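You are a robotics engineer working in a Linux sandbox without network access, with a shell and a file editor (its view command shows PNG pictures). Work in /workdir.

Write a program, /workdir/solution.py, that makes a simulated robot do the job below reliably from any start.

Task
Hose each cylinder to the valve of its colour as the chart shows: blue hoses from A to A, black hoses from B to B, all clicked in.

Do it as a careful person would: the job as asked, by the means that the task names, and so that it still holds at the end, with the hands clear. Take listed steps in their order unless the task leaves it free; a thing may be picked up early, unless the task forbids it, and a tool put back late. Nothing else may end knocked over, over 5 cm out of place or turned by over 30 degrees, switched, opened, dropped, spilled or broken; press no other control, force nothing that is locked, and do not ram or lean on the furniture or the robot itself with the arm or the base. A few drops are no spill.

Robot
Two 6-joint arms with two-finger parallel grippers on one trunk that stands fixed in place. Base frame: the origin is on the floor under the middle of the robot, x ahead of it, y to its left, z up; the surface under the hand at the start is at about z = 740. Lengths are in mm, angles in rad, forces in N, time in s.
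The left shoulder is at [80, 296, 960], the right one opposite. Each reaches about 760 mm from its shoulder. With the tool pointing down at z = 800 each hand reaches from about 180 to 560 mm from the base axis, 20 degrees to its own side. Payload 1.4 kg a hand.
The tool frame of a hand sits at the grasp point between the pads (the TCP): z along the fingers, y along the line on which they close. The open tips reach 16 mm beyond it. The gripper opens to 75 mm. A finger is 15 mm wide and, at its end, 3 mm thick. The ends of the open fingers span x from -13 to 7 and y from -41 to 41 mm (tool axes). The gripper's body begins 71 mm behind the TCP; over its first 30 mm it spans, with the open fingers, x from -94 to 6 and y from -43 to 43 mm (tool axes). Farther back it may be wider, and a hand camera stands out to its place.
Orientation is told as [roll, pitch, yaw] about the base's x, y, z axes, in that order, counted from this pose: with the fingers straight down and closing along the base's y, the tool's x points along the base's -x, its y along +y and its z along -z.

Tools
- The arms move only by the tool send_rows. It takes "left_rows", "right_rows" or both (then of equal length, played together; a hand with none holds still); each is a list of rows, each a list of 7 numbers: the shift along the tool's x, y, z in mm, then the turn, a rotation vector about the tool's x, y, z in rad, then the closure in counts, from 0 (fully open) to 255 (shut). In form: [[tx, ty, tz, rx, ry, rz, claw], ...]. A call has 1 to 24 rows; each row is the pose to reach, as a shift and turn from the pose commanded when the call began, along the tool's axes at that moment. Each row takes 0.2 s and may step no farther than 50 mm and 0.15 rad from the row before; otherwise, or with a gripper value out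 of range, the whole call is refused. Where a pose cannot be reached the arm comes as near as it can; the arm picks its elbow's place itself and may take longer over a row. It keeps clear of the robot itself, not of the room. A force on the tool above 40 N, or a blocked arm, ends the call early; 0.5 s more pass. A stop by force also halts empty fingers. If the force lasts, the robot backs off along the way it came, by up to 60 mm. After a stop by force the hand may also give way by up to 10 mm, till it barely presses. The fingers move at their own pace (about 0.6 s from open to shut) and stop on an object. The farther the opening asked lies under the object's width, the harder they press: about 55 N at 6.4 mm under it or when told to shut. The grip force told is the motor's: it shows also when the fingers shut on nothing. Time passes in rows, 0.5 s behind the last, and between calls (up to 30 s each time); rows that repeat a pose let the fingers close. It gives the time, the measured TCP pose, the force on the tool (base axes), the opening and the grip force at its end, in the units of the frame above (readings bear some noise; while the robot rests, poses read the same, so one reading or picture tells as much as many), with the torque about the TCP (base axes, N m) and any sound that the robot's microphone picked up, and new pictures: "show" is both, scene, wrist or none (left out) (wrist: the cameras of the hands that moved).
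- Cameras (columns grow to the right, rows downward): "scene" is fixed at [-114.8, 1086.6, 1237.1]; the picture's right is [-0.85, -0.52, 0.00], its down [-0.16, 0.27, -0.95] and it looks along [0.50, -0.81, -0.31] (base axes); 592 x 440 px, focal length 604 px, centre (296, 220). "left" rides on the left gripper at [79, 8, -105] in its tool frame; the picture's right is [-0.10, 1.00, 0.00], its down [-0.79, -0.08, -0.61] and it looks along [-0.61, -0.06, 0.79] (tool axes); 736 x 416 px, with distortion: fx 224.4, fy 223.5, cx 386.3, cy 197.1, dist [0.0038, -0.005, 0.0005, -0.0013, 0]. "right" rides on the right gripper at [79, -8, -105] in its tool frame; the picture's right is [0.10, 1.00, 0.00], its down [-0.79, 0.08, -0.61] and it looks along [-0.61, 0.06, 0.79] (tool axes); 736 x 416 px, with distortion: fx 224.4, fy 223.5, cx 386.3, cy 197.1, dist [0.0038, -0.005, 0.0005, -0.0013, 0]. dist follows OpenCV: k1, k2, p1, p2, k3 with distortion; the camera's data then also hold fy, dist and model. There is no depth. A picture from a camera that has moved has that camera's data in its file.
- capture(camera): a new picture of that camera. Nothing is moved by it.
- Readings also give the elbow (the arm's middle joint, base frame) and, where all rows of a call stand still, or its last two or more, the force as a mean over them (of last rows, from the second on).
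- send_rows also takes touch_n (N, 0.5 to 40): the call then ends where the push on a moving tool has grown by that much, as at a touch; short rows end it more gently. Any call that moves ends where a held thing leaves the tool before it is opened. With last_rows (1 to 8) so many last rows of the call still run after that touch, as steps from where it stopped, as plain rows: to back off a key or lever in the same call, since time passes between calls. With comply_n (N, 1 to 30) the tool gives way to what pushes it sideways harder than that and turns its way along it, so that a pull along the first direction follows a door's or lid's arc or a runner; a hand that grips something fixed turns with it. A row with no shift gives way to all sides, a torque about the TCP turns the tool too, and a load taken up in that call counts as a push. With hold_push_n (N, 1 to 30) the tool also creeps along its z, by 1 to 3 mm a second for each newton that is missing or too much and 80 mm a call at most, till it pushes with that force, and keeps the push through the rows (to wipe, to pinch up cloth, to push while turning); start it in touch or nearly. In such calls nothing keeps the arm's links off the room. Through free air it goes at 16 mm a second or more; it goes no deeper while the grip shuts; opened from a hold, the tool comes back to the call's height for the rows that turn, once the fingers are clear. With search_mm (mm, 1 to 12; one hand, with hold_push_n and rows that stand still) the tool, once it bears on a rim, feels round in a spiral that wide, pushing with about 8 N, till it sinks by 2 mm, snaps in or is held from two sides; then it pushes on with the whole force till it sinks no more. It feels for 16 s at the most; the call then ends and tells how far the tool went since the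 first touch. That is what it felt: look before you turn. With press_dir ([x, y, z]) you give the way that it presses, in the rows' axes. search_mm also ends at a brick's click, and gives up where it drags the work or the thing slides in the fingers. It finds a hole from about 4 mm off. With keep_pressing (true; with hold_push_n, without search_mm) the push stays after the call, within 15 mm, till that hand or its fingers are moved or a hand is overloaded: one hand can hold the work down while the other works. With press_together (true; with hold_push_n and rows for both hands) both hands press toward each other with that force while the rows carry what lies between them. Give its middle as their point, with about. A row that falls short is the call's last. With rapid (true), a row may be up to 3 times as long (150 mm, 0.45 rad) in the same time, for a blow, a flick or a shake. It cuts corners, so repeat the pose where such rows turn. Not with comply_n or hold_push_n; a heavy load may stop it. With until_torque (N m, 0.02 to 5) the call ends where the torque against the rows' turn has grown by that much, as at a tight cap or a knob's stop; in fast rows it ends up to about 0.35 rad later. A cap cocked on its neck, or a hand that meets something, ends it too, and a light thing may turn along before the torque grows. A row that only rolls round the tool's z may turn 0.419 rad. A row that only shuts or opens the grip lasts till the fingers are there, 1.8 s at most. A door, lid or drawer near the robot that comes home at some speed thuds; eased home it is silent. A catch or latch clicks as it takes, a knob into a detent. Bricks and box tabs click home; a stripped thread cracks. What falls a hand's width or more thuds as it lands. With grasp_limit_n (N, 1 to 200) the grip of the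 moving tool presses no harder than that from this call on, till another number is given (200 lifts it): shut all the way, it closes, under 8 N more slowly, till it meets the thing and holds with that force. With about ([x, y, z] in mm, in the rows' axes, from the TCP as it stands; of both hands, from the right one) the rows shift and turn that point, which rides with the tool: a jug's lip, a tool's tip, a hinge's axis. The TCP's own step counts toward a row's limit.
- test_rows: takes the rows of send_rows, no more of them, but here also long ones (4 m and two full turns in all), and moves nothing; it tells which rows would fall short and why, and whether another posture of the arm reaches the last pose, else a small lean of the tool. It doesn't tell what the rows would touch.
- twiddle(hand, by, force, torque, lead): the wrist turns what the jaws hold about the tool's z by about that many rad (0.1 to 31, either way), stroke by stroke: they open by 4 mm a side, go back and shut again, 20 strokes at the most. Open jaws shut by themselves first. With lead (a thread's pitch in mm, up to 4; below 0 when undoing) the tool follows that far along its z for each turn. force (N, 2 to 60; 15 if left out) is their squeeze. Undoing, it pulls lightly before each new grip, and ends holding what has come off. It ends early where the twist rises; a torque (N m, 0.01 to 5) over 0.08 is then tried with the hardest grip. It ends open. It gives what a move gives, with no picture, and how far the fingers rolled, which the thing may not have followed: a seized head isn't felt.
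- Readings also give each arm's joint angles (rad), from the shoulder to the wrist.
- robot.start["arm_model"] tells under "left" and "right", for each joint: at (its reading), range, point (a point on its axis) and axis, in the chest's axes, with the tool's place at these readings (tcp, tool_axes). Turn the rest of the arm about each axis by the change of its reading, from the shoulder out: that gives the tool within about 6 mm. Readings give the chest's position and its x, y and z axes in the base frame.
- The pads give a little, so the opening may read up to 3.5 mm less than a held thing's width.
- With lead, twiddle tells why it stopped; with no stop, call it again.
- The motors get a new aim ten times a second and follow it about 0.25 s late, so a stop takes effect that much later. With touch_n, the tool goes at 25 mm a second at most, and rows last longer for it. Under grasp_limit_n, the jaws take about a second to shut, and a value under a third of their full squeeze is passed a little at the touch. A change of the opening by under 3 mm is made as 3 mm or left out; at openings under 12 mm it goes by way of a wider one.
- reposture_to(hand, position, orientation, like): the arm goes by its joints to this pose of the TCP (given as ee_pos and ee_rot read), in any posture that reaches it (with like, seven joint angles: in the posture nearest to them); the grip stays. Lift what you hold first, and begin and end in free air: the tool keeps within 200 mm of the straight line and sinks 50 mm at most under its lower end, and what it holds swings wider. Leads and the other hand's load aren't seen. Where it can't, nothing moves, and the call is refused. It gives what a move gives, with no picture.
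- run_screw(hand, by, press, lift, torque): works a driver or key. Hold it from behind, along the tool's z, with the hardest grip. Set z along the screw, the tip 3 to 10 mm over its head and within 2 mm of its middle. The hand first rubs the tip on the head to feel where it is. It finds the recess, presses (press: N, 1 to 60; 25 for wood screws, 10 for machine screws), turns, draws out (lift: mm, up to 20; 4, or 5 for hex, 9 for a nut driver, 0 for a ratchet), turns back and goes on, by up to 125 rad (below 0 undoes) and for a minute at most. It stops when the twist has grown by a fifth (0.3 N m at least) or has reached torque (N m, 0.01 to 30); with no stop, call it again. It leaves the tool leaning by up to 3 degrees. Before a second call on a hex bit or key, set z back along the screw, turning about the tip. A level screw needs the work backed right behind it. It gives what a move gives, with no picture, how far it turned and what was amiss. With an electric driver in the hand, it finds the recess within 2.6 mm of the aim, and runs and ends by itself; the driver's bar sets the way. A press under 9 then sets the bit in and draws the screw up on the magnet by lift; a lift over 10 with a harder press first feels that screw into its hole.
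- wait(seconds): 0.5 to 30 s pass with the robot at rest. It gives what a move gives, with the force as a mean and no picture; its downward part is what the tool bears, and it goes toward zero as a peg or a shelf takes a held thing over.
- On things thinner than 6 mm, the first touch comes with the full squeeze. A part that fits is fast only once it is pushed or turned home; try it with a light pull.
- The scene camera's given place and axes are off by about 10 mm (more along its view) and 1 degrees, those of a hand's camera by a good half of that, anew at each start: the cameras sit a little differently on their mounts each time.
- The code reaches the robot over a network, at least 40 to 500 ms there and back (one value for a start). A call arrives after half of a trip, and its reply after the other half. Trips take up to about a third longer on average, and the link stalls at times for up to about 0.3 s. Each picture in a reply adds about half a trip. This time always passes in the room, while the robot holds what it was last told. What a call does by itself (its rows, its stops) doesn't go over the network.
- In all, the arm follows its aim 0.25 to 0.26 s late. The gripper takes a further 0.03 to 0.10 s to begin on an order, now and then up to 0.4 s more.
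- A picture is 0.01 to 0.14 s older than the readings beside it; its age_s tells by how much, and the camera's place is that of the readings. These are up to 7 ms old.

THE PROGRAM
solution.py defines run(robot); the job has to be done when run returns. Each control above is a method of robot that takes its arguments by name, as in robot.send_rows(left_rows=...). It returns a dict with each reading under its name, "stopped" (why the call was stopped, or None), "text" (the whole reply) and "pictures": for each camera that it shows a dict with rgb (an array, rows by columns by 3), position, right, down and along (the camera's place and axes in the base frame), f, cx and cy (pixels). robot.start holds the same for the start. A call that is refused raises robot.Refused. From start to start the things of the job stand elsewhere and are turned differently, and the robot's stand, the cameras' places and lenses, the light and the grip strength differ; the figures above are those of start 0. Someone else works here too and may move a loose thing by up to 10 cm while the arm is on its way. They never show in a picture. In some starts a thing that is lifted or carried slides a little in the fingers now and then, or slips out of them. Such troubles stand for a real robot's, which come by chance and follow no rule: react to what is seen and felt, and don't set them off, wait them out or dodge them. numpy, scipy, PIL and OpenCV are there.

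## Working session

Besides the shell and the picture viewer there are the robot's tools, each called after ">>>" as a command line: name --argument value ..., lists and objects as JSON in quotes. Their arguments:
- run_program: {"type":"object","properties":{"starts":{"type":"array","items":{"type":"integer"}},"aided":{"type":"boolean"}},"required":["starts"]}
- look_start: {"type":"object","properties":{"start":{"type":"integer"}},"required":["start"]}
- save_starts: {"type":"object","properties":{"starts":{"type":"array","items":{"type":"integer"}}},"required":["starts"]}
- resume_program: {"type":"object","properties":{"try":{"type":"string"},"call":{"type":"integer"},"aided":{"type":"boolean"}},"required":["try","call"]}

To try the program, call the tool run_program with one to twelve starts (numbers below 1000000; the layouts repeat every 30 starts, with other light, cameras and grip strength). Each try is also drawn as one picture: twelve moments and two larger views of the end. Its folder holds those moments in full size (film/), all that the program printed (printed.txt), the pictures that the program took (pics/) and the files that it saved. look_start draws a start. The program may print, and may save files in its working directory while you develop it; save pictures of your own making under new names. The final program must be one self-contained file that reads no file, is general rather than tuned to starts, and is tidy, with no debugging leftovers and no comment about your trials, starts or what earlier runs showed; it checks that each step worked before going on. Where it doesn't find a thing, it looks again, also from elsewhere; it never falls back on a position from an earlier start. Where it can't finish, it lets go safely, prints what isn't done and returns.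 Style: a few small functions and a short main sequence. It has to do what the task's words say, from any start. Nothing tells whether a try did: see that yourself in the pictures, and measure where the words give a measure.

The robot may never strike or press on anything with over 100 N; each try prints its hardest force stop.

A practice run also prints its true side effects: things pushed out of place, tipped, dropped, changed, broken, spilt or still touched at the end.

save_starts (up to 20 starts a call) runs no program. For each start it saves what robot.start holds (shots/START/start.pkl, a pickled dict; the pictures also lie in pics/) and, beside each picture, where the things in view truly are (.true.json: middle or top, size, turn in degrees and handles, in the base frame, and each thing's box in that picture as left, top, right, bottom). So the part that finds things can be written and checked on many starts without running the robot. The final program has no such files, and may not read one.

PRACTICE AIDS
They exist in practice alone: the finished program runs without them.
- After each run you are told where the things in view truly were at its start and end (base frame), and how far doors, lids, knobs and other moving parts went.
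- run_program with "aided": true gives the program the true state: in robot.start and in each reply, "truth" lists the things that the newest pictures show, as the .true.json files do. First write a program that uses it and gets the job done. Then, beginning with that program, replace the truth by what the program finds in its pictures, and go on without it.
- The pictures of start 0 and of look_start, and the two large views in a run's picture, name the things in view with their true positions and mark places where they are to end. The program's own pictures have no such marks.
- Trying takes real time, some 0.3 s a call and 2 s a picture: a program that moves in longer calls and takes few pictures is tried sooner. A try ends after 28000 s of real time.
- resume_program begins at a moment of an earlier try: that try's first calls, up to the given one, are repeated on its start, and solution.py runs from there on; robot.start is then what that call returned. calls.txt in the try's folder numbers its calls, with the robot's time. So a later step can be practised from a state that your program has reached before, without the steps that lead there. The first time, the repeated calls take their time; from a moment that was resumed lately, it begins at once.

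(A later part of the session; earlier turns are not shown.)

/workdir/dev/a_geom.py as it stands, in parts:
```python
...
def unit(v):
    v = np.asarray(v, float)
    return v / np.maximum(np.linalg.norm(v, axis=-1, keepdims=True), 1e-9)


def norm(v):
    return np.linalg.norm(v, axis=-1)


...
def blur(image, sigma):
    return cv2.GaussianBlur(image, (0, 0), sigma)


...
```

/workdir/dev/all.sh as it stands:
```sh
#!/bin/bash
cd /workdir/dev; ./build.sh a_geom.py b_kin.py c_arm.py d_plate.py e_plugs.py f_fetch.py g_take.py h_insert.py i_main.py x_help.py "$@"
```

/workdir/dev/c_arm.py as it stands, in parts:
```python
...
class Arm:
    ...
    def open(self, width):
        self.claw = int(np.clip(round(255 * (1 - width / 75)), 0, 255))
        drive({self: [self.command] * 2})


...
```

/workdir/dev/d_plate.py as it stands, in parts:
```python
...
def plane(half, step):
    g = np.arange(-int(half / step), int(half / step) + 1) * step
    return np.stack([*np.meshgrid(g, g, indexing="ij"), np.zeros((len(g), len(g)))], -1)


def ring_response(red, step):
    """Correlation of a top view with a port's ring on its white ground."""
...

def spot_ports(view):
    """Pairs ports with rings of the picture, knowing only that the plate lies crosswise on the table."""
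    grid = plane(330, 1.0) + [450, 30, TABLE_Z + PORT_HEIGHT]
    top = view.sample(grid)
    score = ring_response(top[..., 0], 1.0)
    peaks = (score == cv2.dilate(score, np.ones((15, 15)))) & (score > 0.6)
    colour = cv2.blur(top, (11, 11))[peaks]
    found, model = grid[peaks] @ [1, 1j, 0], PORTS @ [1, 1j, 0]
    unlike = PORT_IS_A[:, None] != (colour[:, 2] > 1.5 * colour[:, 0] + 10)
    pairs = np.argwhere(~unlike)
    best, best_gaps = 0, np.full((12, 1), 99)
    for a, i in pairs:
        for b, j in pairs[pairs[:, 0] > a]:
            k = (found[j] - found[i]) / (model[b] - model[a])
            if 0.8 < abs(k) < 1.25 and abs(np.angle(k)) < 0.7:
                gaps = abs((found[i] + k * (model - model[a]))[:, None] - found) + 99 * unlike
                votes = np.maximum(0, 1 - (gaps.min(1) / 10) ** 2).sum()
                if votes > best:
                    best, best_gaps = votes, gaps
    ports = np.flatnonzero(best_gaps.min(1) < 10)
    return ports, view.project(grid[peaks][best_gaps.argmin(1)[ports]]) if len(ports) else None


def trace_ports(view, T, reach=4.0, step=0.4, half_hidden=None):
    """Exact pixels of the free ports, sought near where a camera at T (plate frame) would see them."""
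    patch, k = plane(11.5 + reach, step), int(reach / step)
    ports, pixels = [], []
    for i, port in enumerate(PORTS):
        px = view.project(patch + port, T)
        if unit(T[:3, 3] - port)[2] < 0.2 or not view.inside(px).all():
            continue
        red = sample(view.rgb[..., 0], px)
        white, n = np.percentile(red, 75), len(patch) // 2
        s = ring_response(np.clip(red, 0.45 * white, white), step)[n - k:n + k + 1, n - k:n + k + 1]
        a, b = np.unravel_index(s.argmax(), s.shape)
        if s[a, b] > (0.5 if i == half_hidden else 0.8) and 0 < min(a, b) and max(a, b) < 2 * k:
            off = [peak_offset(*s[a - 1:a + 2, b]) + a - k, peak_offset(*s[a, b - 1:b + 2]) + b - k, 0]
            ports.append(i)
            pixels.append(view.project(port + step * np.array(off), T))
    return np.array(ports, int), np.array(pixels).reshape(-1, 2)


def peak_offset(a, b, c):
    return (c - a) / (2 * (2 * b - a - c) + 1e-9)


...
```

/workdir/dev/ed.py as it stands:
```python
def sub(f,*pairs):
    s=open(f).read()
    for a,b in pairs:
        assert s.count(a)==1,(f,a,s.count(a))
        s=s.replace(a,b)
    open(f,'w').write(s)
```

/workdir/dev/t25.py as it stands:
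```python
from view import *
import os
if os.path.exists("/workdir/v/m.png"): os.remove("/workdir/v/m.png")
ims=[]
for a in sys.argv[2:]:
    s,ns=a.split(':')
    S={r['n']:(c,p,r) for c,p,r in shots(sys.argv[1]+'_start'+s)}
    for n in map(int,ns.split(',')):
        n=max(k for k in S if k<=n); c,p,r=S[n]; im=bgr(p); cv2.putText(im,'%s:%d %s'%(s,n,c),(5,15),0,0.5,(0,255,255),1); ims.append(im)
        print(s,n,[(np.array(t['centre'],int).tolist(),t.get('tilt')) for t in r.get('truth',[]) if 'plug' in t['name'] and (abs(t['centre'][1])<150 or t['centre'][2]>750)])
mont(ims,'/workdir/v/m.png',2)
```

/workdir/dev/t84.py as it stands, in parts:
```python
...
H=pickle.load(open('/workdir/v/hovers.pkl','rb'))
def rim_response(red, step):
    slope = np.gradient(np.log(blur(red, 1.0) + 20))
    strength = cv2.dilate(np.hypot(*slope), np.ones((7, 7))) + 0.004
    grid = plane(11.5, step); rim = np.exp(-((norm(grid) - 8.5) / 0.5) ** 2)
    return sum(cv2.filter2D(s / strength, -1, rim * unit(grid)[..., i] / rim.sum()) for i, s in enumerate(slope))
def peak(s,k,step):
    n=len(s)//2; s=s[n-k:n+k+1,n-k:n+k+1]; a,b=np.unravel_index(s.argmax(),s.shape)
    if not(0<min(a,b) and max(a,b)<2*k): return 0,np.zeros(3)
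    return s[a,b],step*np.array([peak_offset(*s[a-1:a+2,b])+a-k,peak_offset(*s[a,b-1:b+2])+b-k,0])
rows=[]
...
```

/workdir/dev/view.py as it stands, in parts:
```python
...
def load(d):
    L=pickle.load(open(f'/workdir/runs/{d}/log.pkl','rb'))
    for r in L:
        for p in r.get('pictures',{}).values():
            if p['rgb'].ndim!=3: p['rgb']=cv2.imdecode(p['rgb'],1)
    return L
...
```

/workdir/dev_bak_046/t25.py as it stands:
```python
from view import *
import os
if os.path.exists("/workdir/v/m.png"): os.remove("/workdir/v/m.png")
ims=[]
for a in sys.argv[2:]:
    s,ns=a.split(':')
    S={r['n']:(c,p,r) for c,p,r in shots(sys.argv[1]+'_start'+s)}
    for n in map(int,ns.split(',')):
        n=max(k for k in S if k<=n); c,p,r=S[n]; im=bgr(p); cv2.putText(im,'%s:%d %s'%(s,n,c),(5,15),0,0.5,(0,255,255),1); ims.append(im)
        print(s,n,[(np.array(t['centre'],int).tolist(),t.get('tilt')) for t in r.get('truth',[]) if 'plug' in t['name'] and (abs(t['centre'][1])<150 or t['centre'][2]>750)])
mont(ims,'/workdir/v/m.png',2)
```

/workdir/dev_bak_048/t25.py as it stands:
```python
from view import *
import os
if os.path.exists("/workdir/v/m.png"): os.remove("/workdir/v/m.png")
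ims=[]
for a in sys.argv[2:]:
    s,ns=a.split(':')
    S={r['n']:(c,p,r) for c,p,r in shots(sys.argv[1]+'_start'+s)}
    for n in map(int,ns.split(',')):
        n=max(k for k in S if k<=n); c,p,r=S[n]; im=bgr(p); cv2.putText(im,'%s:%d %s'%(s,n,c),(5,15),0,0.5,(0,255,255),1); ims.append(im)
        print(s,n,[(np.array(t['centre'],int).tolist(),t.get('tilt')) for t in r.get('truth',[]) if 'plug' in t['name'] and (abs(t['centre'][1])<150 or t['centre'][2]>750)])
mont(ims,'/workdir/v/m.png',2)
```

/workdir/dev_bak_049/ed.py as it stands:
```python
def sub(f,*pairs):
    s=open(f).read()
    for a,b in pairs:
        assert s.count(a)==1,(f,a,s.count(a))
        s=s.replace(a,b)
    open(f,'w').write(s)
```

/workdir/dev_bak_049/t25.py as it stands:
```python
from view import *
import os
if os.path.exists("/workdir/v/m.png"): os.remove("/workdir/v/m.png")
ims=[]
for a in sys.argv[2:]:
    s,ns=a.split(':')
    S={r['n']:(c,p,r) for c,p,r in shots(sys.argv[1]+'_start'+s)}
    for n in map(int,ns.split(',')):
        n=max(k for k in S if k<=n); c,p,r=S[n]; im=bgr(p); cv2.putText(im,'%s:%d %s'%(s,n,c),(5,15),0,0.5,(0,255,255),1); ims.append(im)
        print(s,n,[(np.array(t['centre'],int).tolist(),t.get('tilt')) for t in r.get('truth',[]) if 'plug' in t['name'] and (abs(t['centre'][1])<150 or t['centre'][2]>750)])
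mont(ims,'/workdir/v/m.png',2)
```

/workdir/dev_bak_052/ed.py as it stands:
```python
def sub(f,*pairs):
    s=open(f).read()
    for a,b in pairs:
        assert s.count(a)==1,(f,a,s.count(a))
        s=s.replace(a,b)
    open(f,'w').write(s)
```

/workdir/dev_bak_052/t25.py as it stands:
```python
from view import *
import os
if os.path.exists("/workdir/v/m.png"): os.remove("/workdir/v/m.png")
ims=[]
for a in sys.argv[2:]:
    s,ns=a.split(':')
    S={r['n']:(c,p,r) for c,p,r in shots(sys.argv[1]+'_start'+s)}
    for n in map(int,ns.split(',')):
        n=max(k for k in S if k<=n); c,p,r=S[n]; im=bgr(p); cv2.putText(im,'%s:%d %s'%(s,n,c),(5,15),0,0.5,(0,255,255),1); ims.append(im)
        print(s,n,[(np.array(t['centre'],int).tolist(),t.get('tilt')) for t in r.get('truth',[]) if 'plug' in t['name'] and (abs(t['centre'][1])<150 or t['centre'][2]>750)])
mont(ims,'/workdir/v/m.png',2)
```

View /workdir/v/m.png

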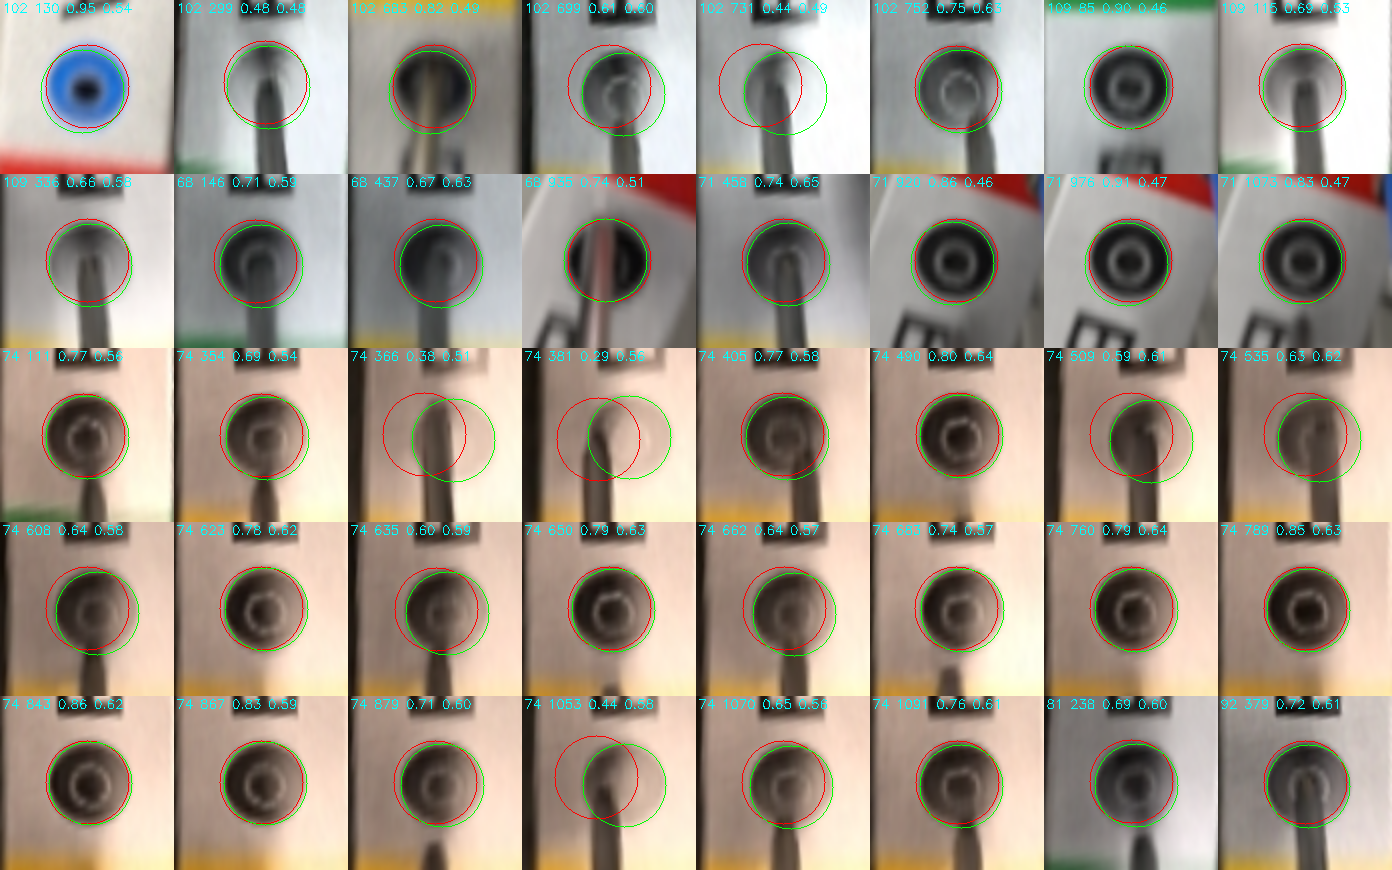

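```bash
cd /workdir/dev; cat > t85.py <<'EOF'
from t42 import *
np.set_printoptions(precision=2)
rows=pickle.load(open('/workdir/v/rims.pkl','rb'))
def rim_response(red, step, rad, wid, eps, dil):
    slope = np.gradient(blur(red, 1.0))
    strength = cv2.dilate(np.hypot(*slope), np.ones((dil, dil))) + eps
    grid = plane(11.5, step); rim = np.exp(-((norm(grid) - rad) / wid) ** 2)
    return sum(cv2.filter2D(s / strength, -1, rim * unit(grid)[..., i] / rim.sum()) for i, s in enumerate(slope))
def peak(s,k,step):
    n=len(s)//2; s=s[n-k:n+k+1,n-k:n+k+1]; a,b=np.unravel_index(s.argmax(),s.shape)
    if not(0<min(a,b) and max(a,b)<2*k): return 0,np.zeros(3)
    return s[a,b],step*np.array([peak_offset(*s[a-1:a+2,b])+a-k,peak_offset(*s[a,b-1:b+2])+b-k,0])
own=[r for r in rows if r['own']][::2]; P=[0,2,10,50,90,98,100]
for par in ((8.5,.5,.6,7),(8.25,.5,.6,7),(8.0,.5,.6,7),(8.25,.7,.6,7),(8.25,.7,.6,11),(8.25,.7,1.2,11)):
    res=[peak(rim_response(np.float32(r['im'][...,0]),0.4,*par),15,0.4) for r in own]
    g=[(s,o-r['o0']) for (s,o),r in zip(res,own) if r['s0']>0.88]; b=[(s,o-r['o1']) for (s,o),r in zip(res,own) if r['s0']<0.7 and r['s1']>0.4]
    print(par,'score',np.percentile([s for s,o in res],P[:4]),'good dx',np.percentile([o[0] for s,o in g],[2,50,98]),'dy',np.percentile([o[1] for s,o in g],[2,50,98]),'glare vs log dx',np.percentile([o[0] for s,o in b],[0,50,100]),'dy',np.percentile([o[1] for s,o in b],[0,50,100]))
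print([(r['d'],r['n'],round(r['s0'],2),round(s,2),r['tip'].round().tolist()) for (s,o),r in zip(res,own) if s<0.35])
EOF
python3 t85.py
```

```text
(8.5, 0.5, 0.6, 7) score [0.18 0.57 0.64 0.68] good dx [-0.16 -0.02  0.23] dy [-0.31 -0.04  0.51] glare vs log dx [-0.36 -0.16  0.07] dy [-0.32 -0.07  0.01]
(8.25, 0.5, 0.6, 7) score [0.   0.62 0.7  0.75] good dx [-0.22 -0.08  0.18] dy [-0.28 -0.04  0.52] glare vs log dx [-0.52 -0.29  0.02] dy [-0.52 -0.08  0.09]
(8.0, 0.5, 0.6, 7) score [0.   0.61 0.73 0.78] good dx [-0.26 -0.12  0.12] dy [-0.27 -0.04  0.52] glare vs log dx [-0.67 -0.44  0.02] dy [-0.66 -0.1   0.17]
(8.25, 0.7, 0.6, 7) score [0.   0.57 0.66 0.71] good dx [-0.22 -0.08  0.17] dy [-0.28 -0.04  0.52] glare vs log dx [-0.52 -0.3   0.03] dy [-0.51 -0.09  0.1 ]
(8.25, 0.7, 0.6, 11) score [0.   0.53 0.63 0.68] good dx [-0.22 -0.08  0.17] dy [-0.28 -0.04  0.52] glare vs log dx [-0.51 -0.29  0.02] dy [-0.52 -0.09  0.1 ]
(8.25, 0.7, 1.2, 11) score [0.   0.51 0.61 0.66] good dx [-0.22 -0.08  0.18] dy [-0.28 -0.04  0.52] glare vs log dx [-0.51 -0.29  0.02] dy [-0.52 -0.09  0.1 ]
[('2:102', 720, np.float32(0.32), np.float32(0.2), [-11.0, -1.0, -0.0]), ('2:102', 739, 0, 0, [-15.0, -9.0, 0.0])]
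```

```bash
cd /workdir/dev; python3 - <<'EOF'
from ed import sub
sub('d_plate.py',
('''def spot_ports(view):''','''def rim_response(red, step):
    """How well the edges of a top view follow the rim of a port's ring, even where glare leaves it faint."""
    slopes, grid = np.gradient(blur(red, 1.0)), plane(11.5, step)
    strength = cv2.dilate(np.hypot(*slopes), np.ones((7, 7))) + 0.6
    rim = np.exp(-4 * (norm(grid) - 8.25) ** 2)
    return sum(cv2.filter2D(slope / strength, -1, rim * unit(grid)[..., i] / rim.sum()) for i, slope in enumerate(slopes))


def spot_ports(view):'''),
('''        s = ring_response(np.clip(red, 0.45 * white, white), step)[n - k:n + k + 1, n - k:n + k + 1]
''','''        s = rim_response(red, step) if i == half_hidden else ring_response(np.clip(red, 0.45 * white, white), step)
        s = s[n - k:n + k + 1, n - k:n + k + 1]
'''),
("(0.5 if i == half_hidden else 0.8)","(0.45 if i == half_hidden else 0.8)"))
EOF
f(){ grep -h -B1 "^\[$2 .*drag" ../runs/052_start$1/notes.txt | sed 's/  */ /g; s/\[ /[/g; s/ \]/]/g' | cut -c1-330; }; f 102 266; f 95 151; f 71 888; f 68 788; f 102 701; f 92 654; awk -F'[][ ]' '$2>=654 && $2<=800' ../runs/052_start92/notes.txt | grep -v "  plug\|   T" | sed 's/  */ /g; s/\[ /[/g; s/ \]/]/g' | cut -c1-260
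```

```text
[256 394s] land left [7.3 -0.2 2.3] [11.9 -2.6 6.8] [-0. -0.01 0.01 -0.01 0. 0.] q0.42[-3.3 -0.2] 13.6 6 
[266 402s] drag left 59 hole -1.0 [8.6 -6.2 -0.4] 3.0:[7.5 -5.6 -0.2] 3.5:[3.4 -2.2 -0.2] 3.5:[-1.6 1.1 -1.1] 3.5:[-5. -1.7 -0.5] 3.5:[-13. 3.3 -0.5] side 0.5 upright 0.6
[143 271s] land left [9.7 -2.6 1.8] [10.6 -0.3 6.4] [0. -0. -0.01 0. -0. -0.] q0.37[2.2 -0.5] 11.9 6 
[151 277s] drag left 59 hole -4.0 [10.6 -0.5 1.7] 3.0:[8.1 -0.9 1.8] 3.0:[3.2 -0.7 1.9] 3.0:[-2. 0.2 1.7] 3.0:[-10.2 -0.3 1.7] side 0.0 upright 0.9
[878 1298s] land right [11.6 -0.9 8.4] [0. 0. 0. 0. 0. 0.] q0.51[-1.5 -2.2] 13.5 1 
[888 1306s] drag right 56 hole 2.7 [8.8 3.6 -2.] 3.0:[6.6 3.4 -1.] 3.0:[1.1 -1.2 -1.5] 3.0:[-0.9 0.6 -0.9] 3.0:[-2. 0. -0.8] 3.5:[-4.7 -0.4 -0.9] side -0.0 upright 0.6
[775 1176s] land left [10.3 -9. 5.4] [9. -4.8 4.7] [8.3 -2.9 4.4] [8.6 -1.5 4.7] [0.01 -0. -0.01 -0.02 0.02 -0.] q0.57[-1.7 0.7] 11.8 1 
[788 1189s] drag left 59 hole -1.8 [9.7 0.8 -0.1] 3.0:[5.6 2.2 0.4] 3.0:[2.2 1.6 0.2] 3.0:[-0.9 -1. -0.6] 3.0:[-1.4 -0.9 -0.5] 3.5:[-1.6 -0.8 -0.3] 4.0:[-1.6 -0.5 -0.2] side 0.5 upright -0.1
[693 1003s] land right [12.1 1. 8.2] [0. 0. 0. 0. 0. 0.] q0.81[0.7 -1.5] 13.6 1 
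[701 1008s] drag right 56 hole 0.3 [8.7 2.7 -1.] 3.0:[6.6 2.5 0.2] 3.0:[5.4 2.3 0.5] 3.5:[4.8 2.6 0.8] 4.0:[-6.3 -9.8 0.4]? side -1.0 upright 0.2
[641 958s] land left [9.2 4.6 5.9] [9.5 -1.8 6.7] [-0. -0.01 0. 0.01 -0.01 -0.] q0.61[0.2 0.5] 13.7 1 
[654 971s] drag left 56 hole 2.9 [9. -1.7 -2.1] 3.0:[6.8 -1.5 -0.8] 3.0:[5.1 -0.5 -0.8] 3.0:[2.4 -0.6 -1.1] 3.0:[2.3 -0.5 -0.7] 3.5:[2.1 -0.5 -0.6] 4.0:[2. -0.8 -0.6] side 0.5 upright 2.5
[654 971s] drag left 56 hole 2.9 [9. -1.7 -2.1] 3.0:[6.8 -1.5 -0.8] 3.0:[5.1 -0.5 -0.8] 3.0:[2.4 -0.6 -1.1] 3.0:[2.3 -0.5 -0.7] 3.5:[2.1 -0.5 -0.6] 4.0:[2. -0.8 -0.6] side 0.5 upright 2.5
[661 980s] land left [9.2 -1.6 4.] [-0. -0.01 0. 0.01 -0.01 -0.] q0.59[0. 0.2] 13.7 1 
[675 990s] drag left 56 hole 2.7 [8.1 -3.9 -2.] 3.0:[5.4 -3.3 -0.7] 3.0:[0.5 1.5 -1.2] 3.0:[-0.5 -0.1 -1.1] 3.0:[-0.9 -0.1 -0.9] 3.5:[-1. -0.1 -0.8] 4.0:[-1.7 0. -0.6] 4.5:[-6. 0.3 -0.5] side 0.0 upright 1.4
[682 1000s] land left [9.6 -1.4 3.9] [-0. -0.01 0. 0.01 -0.01 -0.] q0.59[0. 0.2] 13.7 1 
[696 1011s] drag left 56 hole 2.3 [9. -3.5 -1.8] 3.0:[7. -3.3 -0.7] 3.0:[2.9 -0.7 -1.1] 3.0:[2.7 -0.7 -0.9] 3.5:[0.3 1.2 -1.1] 3.5:[-1.4 0.8 -0.7] 3.5:[-2.9 1.5 -0.5] 3.5:[-5.7 1.6 -0.6] side 0.5 upright 1.1
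[703 1021s] land left [9.8 -2.2 4.9] [-0. -0.01 0. 0.01 -0.01 -0.] q0.53[0. 0.5] 13.7 1 
[717 1031s] drag left 56 hole 3.2 [8.7 -4.2 -2.2] 3.0:[5.8 -3.7 -0.9] 3.0:[0.5 1. -1.4] 3.0:[-0. -0.9 -1.4] 3.0:[-0.9 -0.9 -0.9] 3.5:[-1.6 -1.1 -0.6] 4.0:[-2.3 -1.1 -0.5] 4.5:[-6.5 -1.4 -0.5] side -0.1 upright 1.2
[751 1068s] MISHAP a plug did not go into its port
[752 1069s] STEP (0, 10) blue ['right']
[753 1074s] TIGHT travel right 24.41 24.87
[757 1086s] TIGHT travel left 24.18 25
[764 1098s] standing []
[764 1098s] MISHAP the free plug was not seen standing
[766 1102s] STEP (0, 10) blue ['right']
[778 1128s] standing []
[778 1128s] MISHAP the free plug was not seen standing
[780 1132s] STEP (0, 10) blue ['right']
[792 1158s] standing []
[792 1158s] MISHAP the free plug was not seen standing
[794 1163s] STEP (0, 10) blue ['right']
[797 1173s] >> right hand out of reach, approached as far as the arm can: row 7 (row 7: the arm would meet the robot's body; short by 5.0 mm and 0.035 rad)
[799 1175s] >> right hand out of reach, approached as far as the arm can: row 1 (row 1: the arm would meet the robot's body; short by 13.0 mm and 0.052 rad)
[799 1175s] STEP (0, 10) blue []
[800 1176s] >> right hand out of reach, approached as far as the arm can: row 1 (row 1: the arm would meet the robot's body; short by 8.0 mm and 0.035 rad)
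[800 1176s] recall right [0. 0. 0. 0. -0. 0.]
```

```bash
cd /workdir/dev; python3 t25.py 052 92:640,716,760,764 81:503,507 | cut -c1-200; awk -F'[][ ]' '$2>=432 && $2<=970' ../runs/052_start81/notes.txt | grep -v "  plug\|land \|drag \|pulse\|STEP\|TIGHT" | sed 's/  */ /g; s/\[ /[/g; s/ \]/]/g' | cut -c1-170 | head -44
```

```text
92 638 [([456, -46, 793], 3), ([343, 82, 803], 22), ([400, 94, 788], 4), ([344, -45, 787], 2), ([401, -45, 788], 3), ([456, 94, 788], 4), ([456, 42, 788], 5), ([400, -139, 787], 3)]
92 715 [([456, -47, 793], 6), ([343, 92, 795], 25), ([400, 94, 788], 4), ([344, -45, 787], 2), ([400, -45, 788], 3), ([456, 94, 788], 4), ([456, 42, 788], 5), ([400, -139, 787], 3)]
92 760 [([274, -45, 792], 7), ([427, 41, 776], 29), ([400, 94, 788], 4), ([344, -45, 787], 2), ([400, -45, 788], 3), ([456, 94, 788], 4), ([456, 42, 788], 5), ([400, -139, 787], 3)]
92 764 [([272, -43, 794], 8), ([396, 57, 789], 57), ([400, 94, 788], 4), ([344, -45, 787], 2), ([400, -45, 788], 3), ([456, 94, 788], 4), ([456, 42, 788], 5), ([400, -139, 787], 3)]
81 503 [([445, 244, 788], 3), ([500, 105, 787], 2), ([500, 11, 788], 4), ([372, -21, 794], 1), ([396, -15, 755], 42), ([497, -107, 749], 72), ([531, -88, 750], 69)]
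81 507 [([445, 244, 788], 3), ([556, 106, 788], 4), ([500, 105, 787], 2), ([500, 11, 788], 4), ([372, -21, 794], 1), ([396, -15, 755], 42), ([497, -107, 749], 72), ([531, -88, 750], 69)]
[432 751s] DONE (8, 6) True
[449 785s] pinch right [543. -368. 756.] [0.8 0. -0.3] 5.1 [3.1 -0.2 1.1] to [368. -448. 766.]
[470 830s] pinch right [346. -445. 756.] [-0.8 -0.2 0.6] 5.1 [-0.8 0.4 1.1] to [488. -317. 766.]
[494 881s] pick right [335. -219. 747.] clutter 0 0 miss [-0.4 0.3 -2.7] 13.4 [0.3 0.9 0.6]
[507 918s] standing []
[507 918s] T ([500, 11, 788], 4) ([372, -21, 794], 1) ([396, -15, 755], 42) ([497, -107, 749], 72) ([531, -88, 750], 69)
[507 918s] MISHAP the free plug was not seen standing
[520 951s] standing [(0.65, [393.0, -14.0, 741.0])]
[520 951s] T ([500, 11, 788], 4) ([309, -25, 794], 1) ([400, 1, 757], 26) ([497, -106, 749], 74) ([532, -88, 750], 70)
[520 951s] lifted 0.26
[530 968s] take left [402.5 -12.3 737.9] axis [-0.594 0.173 -0.786] miss [-4.97 1.66 3.65 -0.01 -0.02 -0.] 0.0
[531 970s] >> left hand out of reach, approached as far as the arm can: row 1 (row 1: the arm can't take that pose from this posture; short by 0.0 mm and 0.052 rad)
[532 973s] MISHAP the fingers missed the free plug
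[535 980s] recall left [-15.561 13.364 9.094 -1.818 -1.634 0.155]
[541 996s] recall left [0.921 0.243 -1.354 -0.052 0.057 -0.033]
[547 1009s] standing [(0.68, [383.0, -29.0, 741.0])]
[547 1009s] T ([500, 11, 788], 4) ([309, -25, 794], 1) ([399, -12, 754], 43) ([547, -89, 750], 75)
[547 1009s] lifted -0.59
[555 1028s] take left [400. -24.4 741.9] axis [-0.49 0.178 -0.853] miss [-5.72 2.49 3.6 -0.02 -0.02 0.01] 0.2
[557 1032s] MISHAP the fingers missed the free plug
[581 1086s] pinch right [458. -193. 756.] [2.1 1.6 0.8] 4.6 [1. 0. 2.] to [368. -448. 766.]
[603 1135s] pinch right [320. -428. 756.] [-3.2 -1. -0.2] 4.2 [0.6 -0.6 2.1] to [312. -362. 766.]
[627 1185s] pick right [350. -181. 747.] clutter 12 0 miss [-1.3 0.6 -4.1] 13.6 [0.2 -0.1 0.9]
[640 1223s] standing [(0.76, [394.0, -5.0, 740.0]), (0.68, [370.0, 16.0, 741.0]), (0.67, [393.0, -29.0, 741.0])]
[640 1223s] T ([500, 11, 788], 4) ([308, -23, 794], 1) ([541, -82, 753], 73)
[640 1223s] lifted -1.44
[646 1235s] take left [396.8 2.3 740.] axis [0.171 0.179 -0.969] miss [0.63 -2.1 0.02 0.01 0.01 -0.] 5.1
[648 1238s] MISHAP the fingers missed the free plug
[661 1270s] standing [(0.7, [391.0, 12.0, 741.0])]
[661 1270s] T ([500, 11, 788], 4) ([307, -23, 794], 1) ([553, -90, 750], 76)
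[661 1270s] lifted 1.68
[669 1286s] take left [396.1 -1. 740.2] axis [0.281 0.187 -0.941] miss [0.32 -1.58 1.47 0.01 0. -0.] 4.6
[671 1290s] MISHAP the fingers missed the free plug
[684 1321s] standing [(0.7, [403.0, 2.0, 741.0])]
[684 1321s] T ([500, 11, 788], 4) ([307, -23, 794], 1) ([553, -90, 750], 76)
[684 1321s] lifted 17.45
[684 1321s] MISHAP the free plug was not seen standing
[706 1376s] pinch right [459. -210. 756.] [-0.5 1.2 0.5] 4.6 [-0.7 -1.4 1.4] to [368. -448. 766.]
[766 1508s] pinch right [404. -124. 756.] [-1.4 1.1 -0.5] 4.2 [0.7 -0.1 0.5] to [354. -267. 766.]
[791 1566s] pick right [362. -176. 747.] clutter 10 5 miss [-0.6 1. -2.8] 13.6 [-0.5 -0.3 0.9]
[804 1604s] standing [(0.91, [378.0, 1.0, 741.0]), (0.76, [357.0, -19.0, 741.0])]
[804 1604s] T ([500, 11, 788], 4) ([324, -265, 750], 70) ([307, -23, 794], 1) ([373, 2, 758], 17)
[804 1604s] lifted -0.06
[811 1616s] take left [373.3 -7.8 740.4] axis [-0.243 0.205 -0.948] miss [2.39 -0.12 1.74 -0. 0. -0.] 12.1
```

View /workdir/v/m.png

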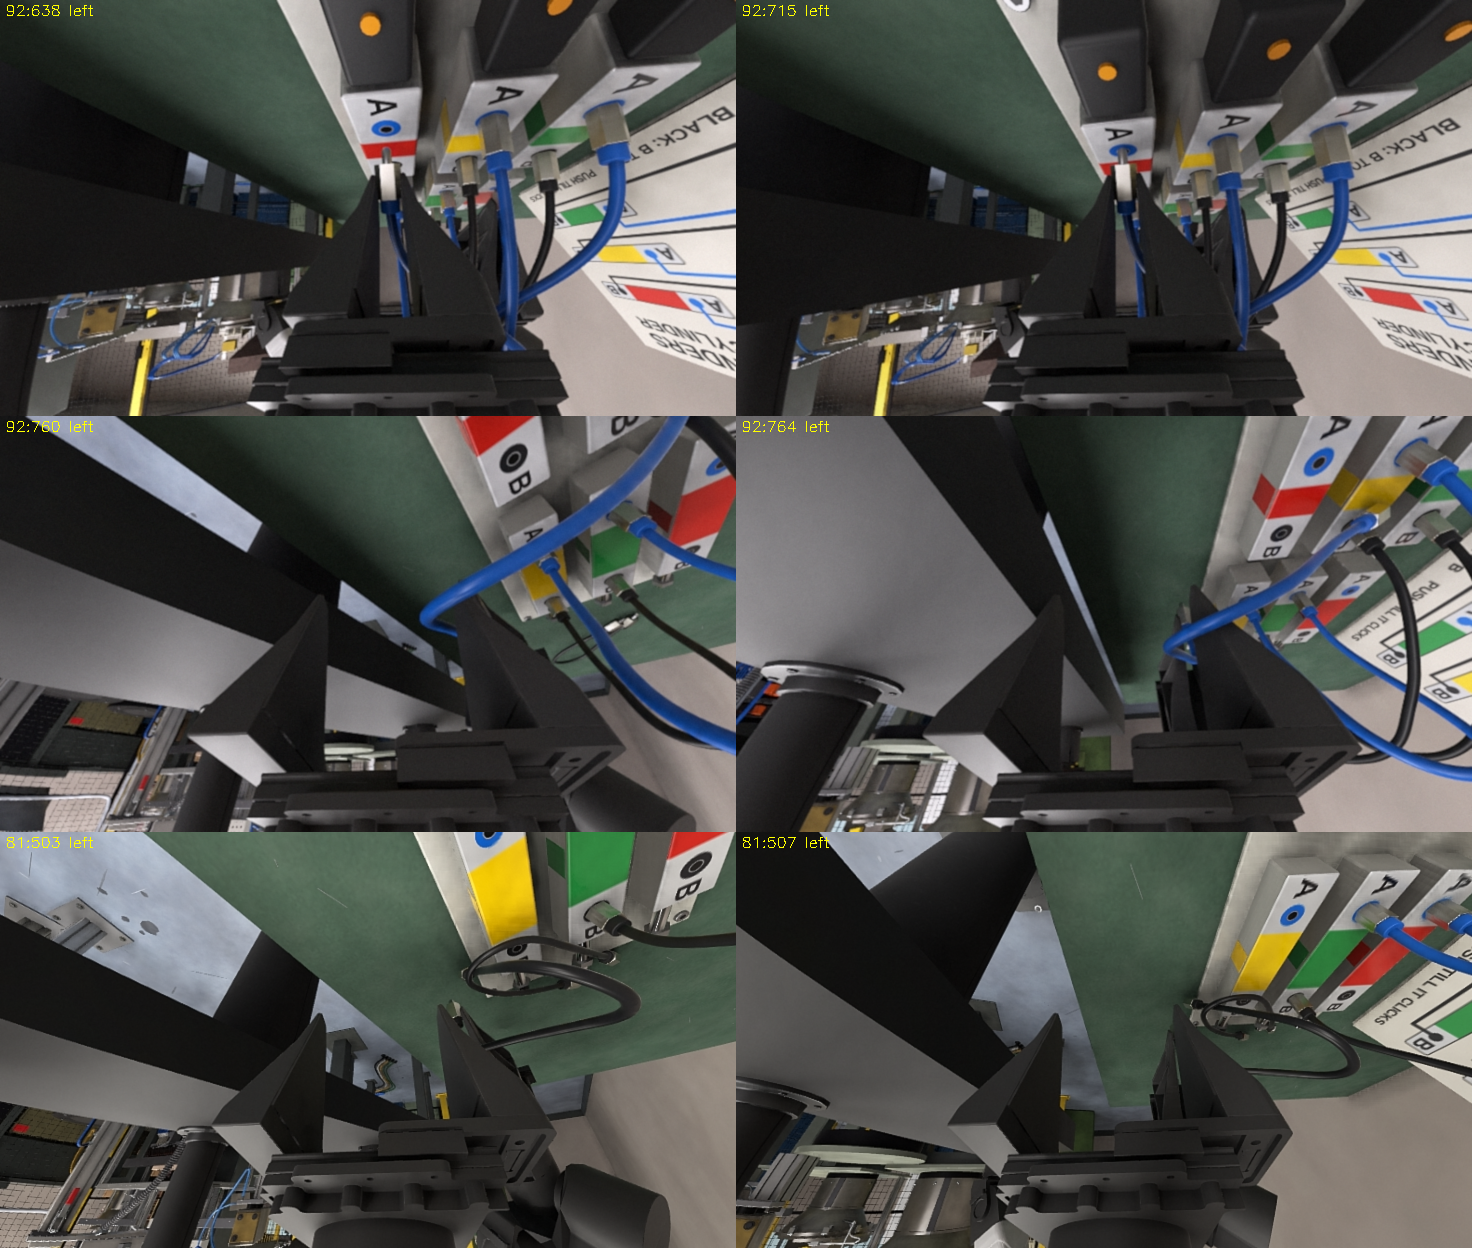

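```bash
cd /workdir/dev; ls; wc -l a_geom.py b_kin.py c_arm.py d_plate.py e_plugs.py f_fetch.py g_take.py h_insert.py i_main.py x_help.py; cat all.sh
```

```text
a_geom.py
all.sh
b_kin.py
base.py
build.sh
c_arm.py
cam.py
coll.pkl
d_plate.py
e1.py
e10.py
e11.py
e12.py
e13.py
e14.py
e15.py
e16.py
e17.py
e18.py
e19.py
e2.py
e20.py
e21.py
e22.py
e23.py
e24.py
e25.py
e26.py
e27.py
e28.py
e29.py
e3.py
e30.py
e31.py
e32.py
e33.py
e4.py
e5.py
e6.py
e7.py
e8.py
e9.py
e_plugs.py
e_probe.py
e_res.py
ed.py
ev.py
f_fetch.py
g_take.py
h0.py
h_insert.py
i_main.py
model.py
n.sh
obs.pkl
old_fetch.txt
old_insert.txt
old_plugs.py
p1.py
p2.py
p3.py
restore.py
ring0.py
t1.py
t10.py
t11.py
t12.py
t13.py
t14.py
t15.py
t16.py
t17.py
t18.py
t19.py
t2.py
t20.py
t21.py
t22.py
t23.py
t24.py
t25.py
t26.py
t27.py
t3.py
t30.py
t31.py
t32.py
t33.py
t34.py
t35.py
t36.py
t37.py
t38.py
t39.py
t4.py
t40.py
t41.py
t42.py
t43.py
t44.py
t45.py
t46.py
t47.py
t48.py
t49.py
t5.py
t50.py
t51.py
t52.py
t53.py
t54.py
t55.py
t56.py
t57.py
t58.py
t59.py
t6.py
t60.py
t61.py
t62.py
t63.py
t64.py
t65.py
t66.py
t67.py
t68.py
t69.py
t7.py
t70.py
t71.py
t72.py
t73.py
t74.py
t75.py
t76.py
t77.py
t78.py
t79.py
t8.py
t80.py
t81.py
t82.py
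t83.py
t84.py
t85.py
t9.py
view.py
x_help.py
x_lim.py
x_state.py
z_dev.py
  147 a_geom.py
   44 b_kin.py
  212 c_arm.py
  226 d_plate.py
  141 e_plugs.py
  224 f_fetch.py
   92 g_take.py
  266 h_insert.py
   94 i_main.py
   12 x_help.py
 1458 total
#!/bin/bash
cd /workdir/dev; ./build.sh a_geom.py b_kin.py c_arm.py d_plate.py e_plugs.py f_fetch.py g_take.py h_insert.py i_main.py x_help.py "$@"
```

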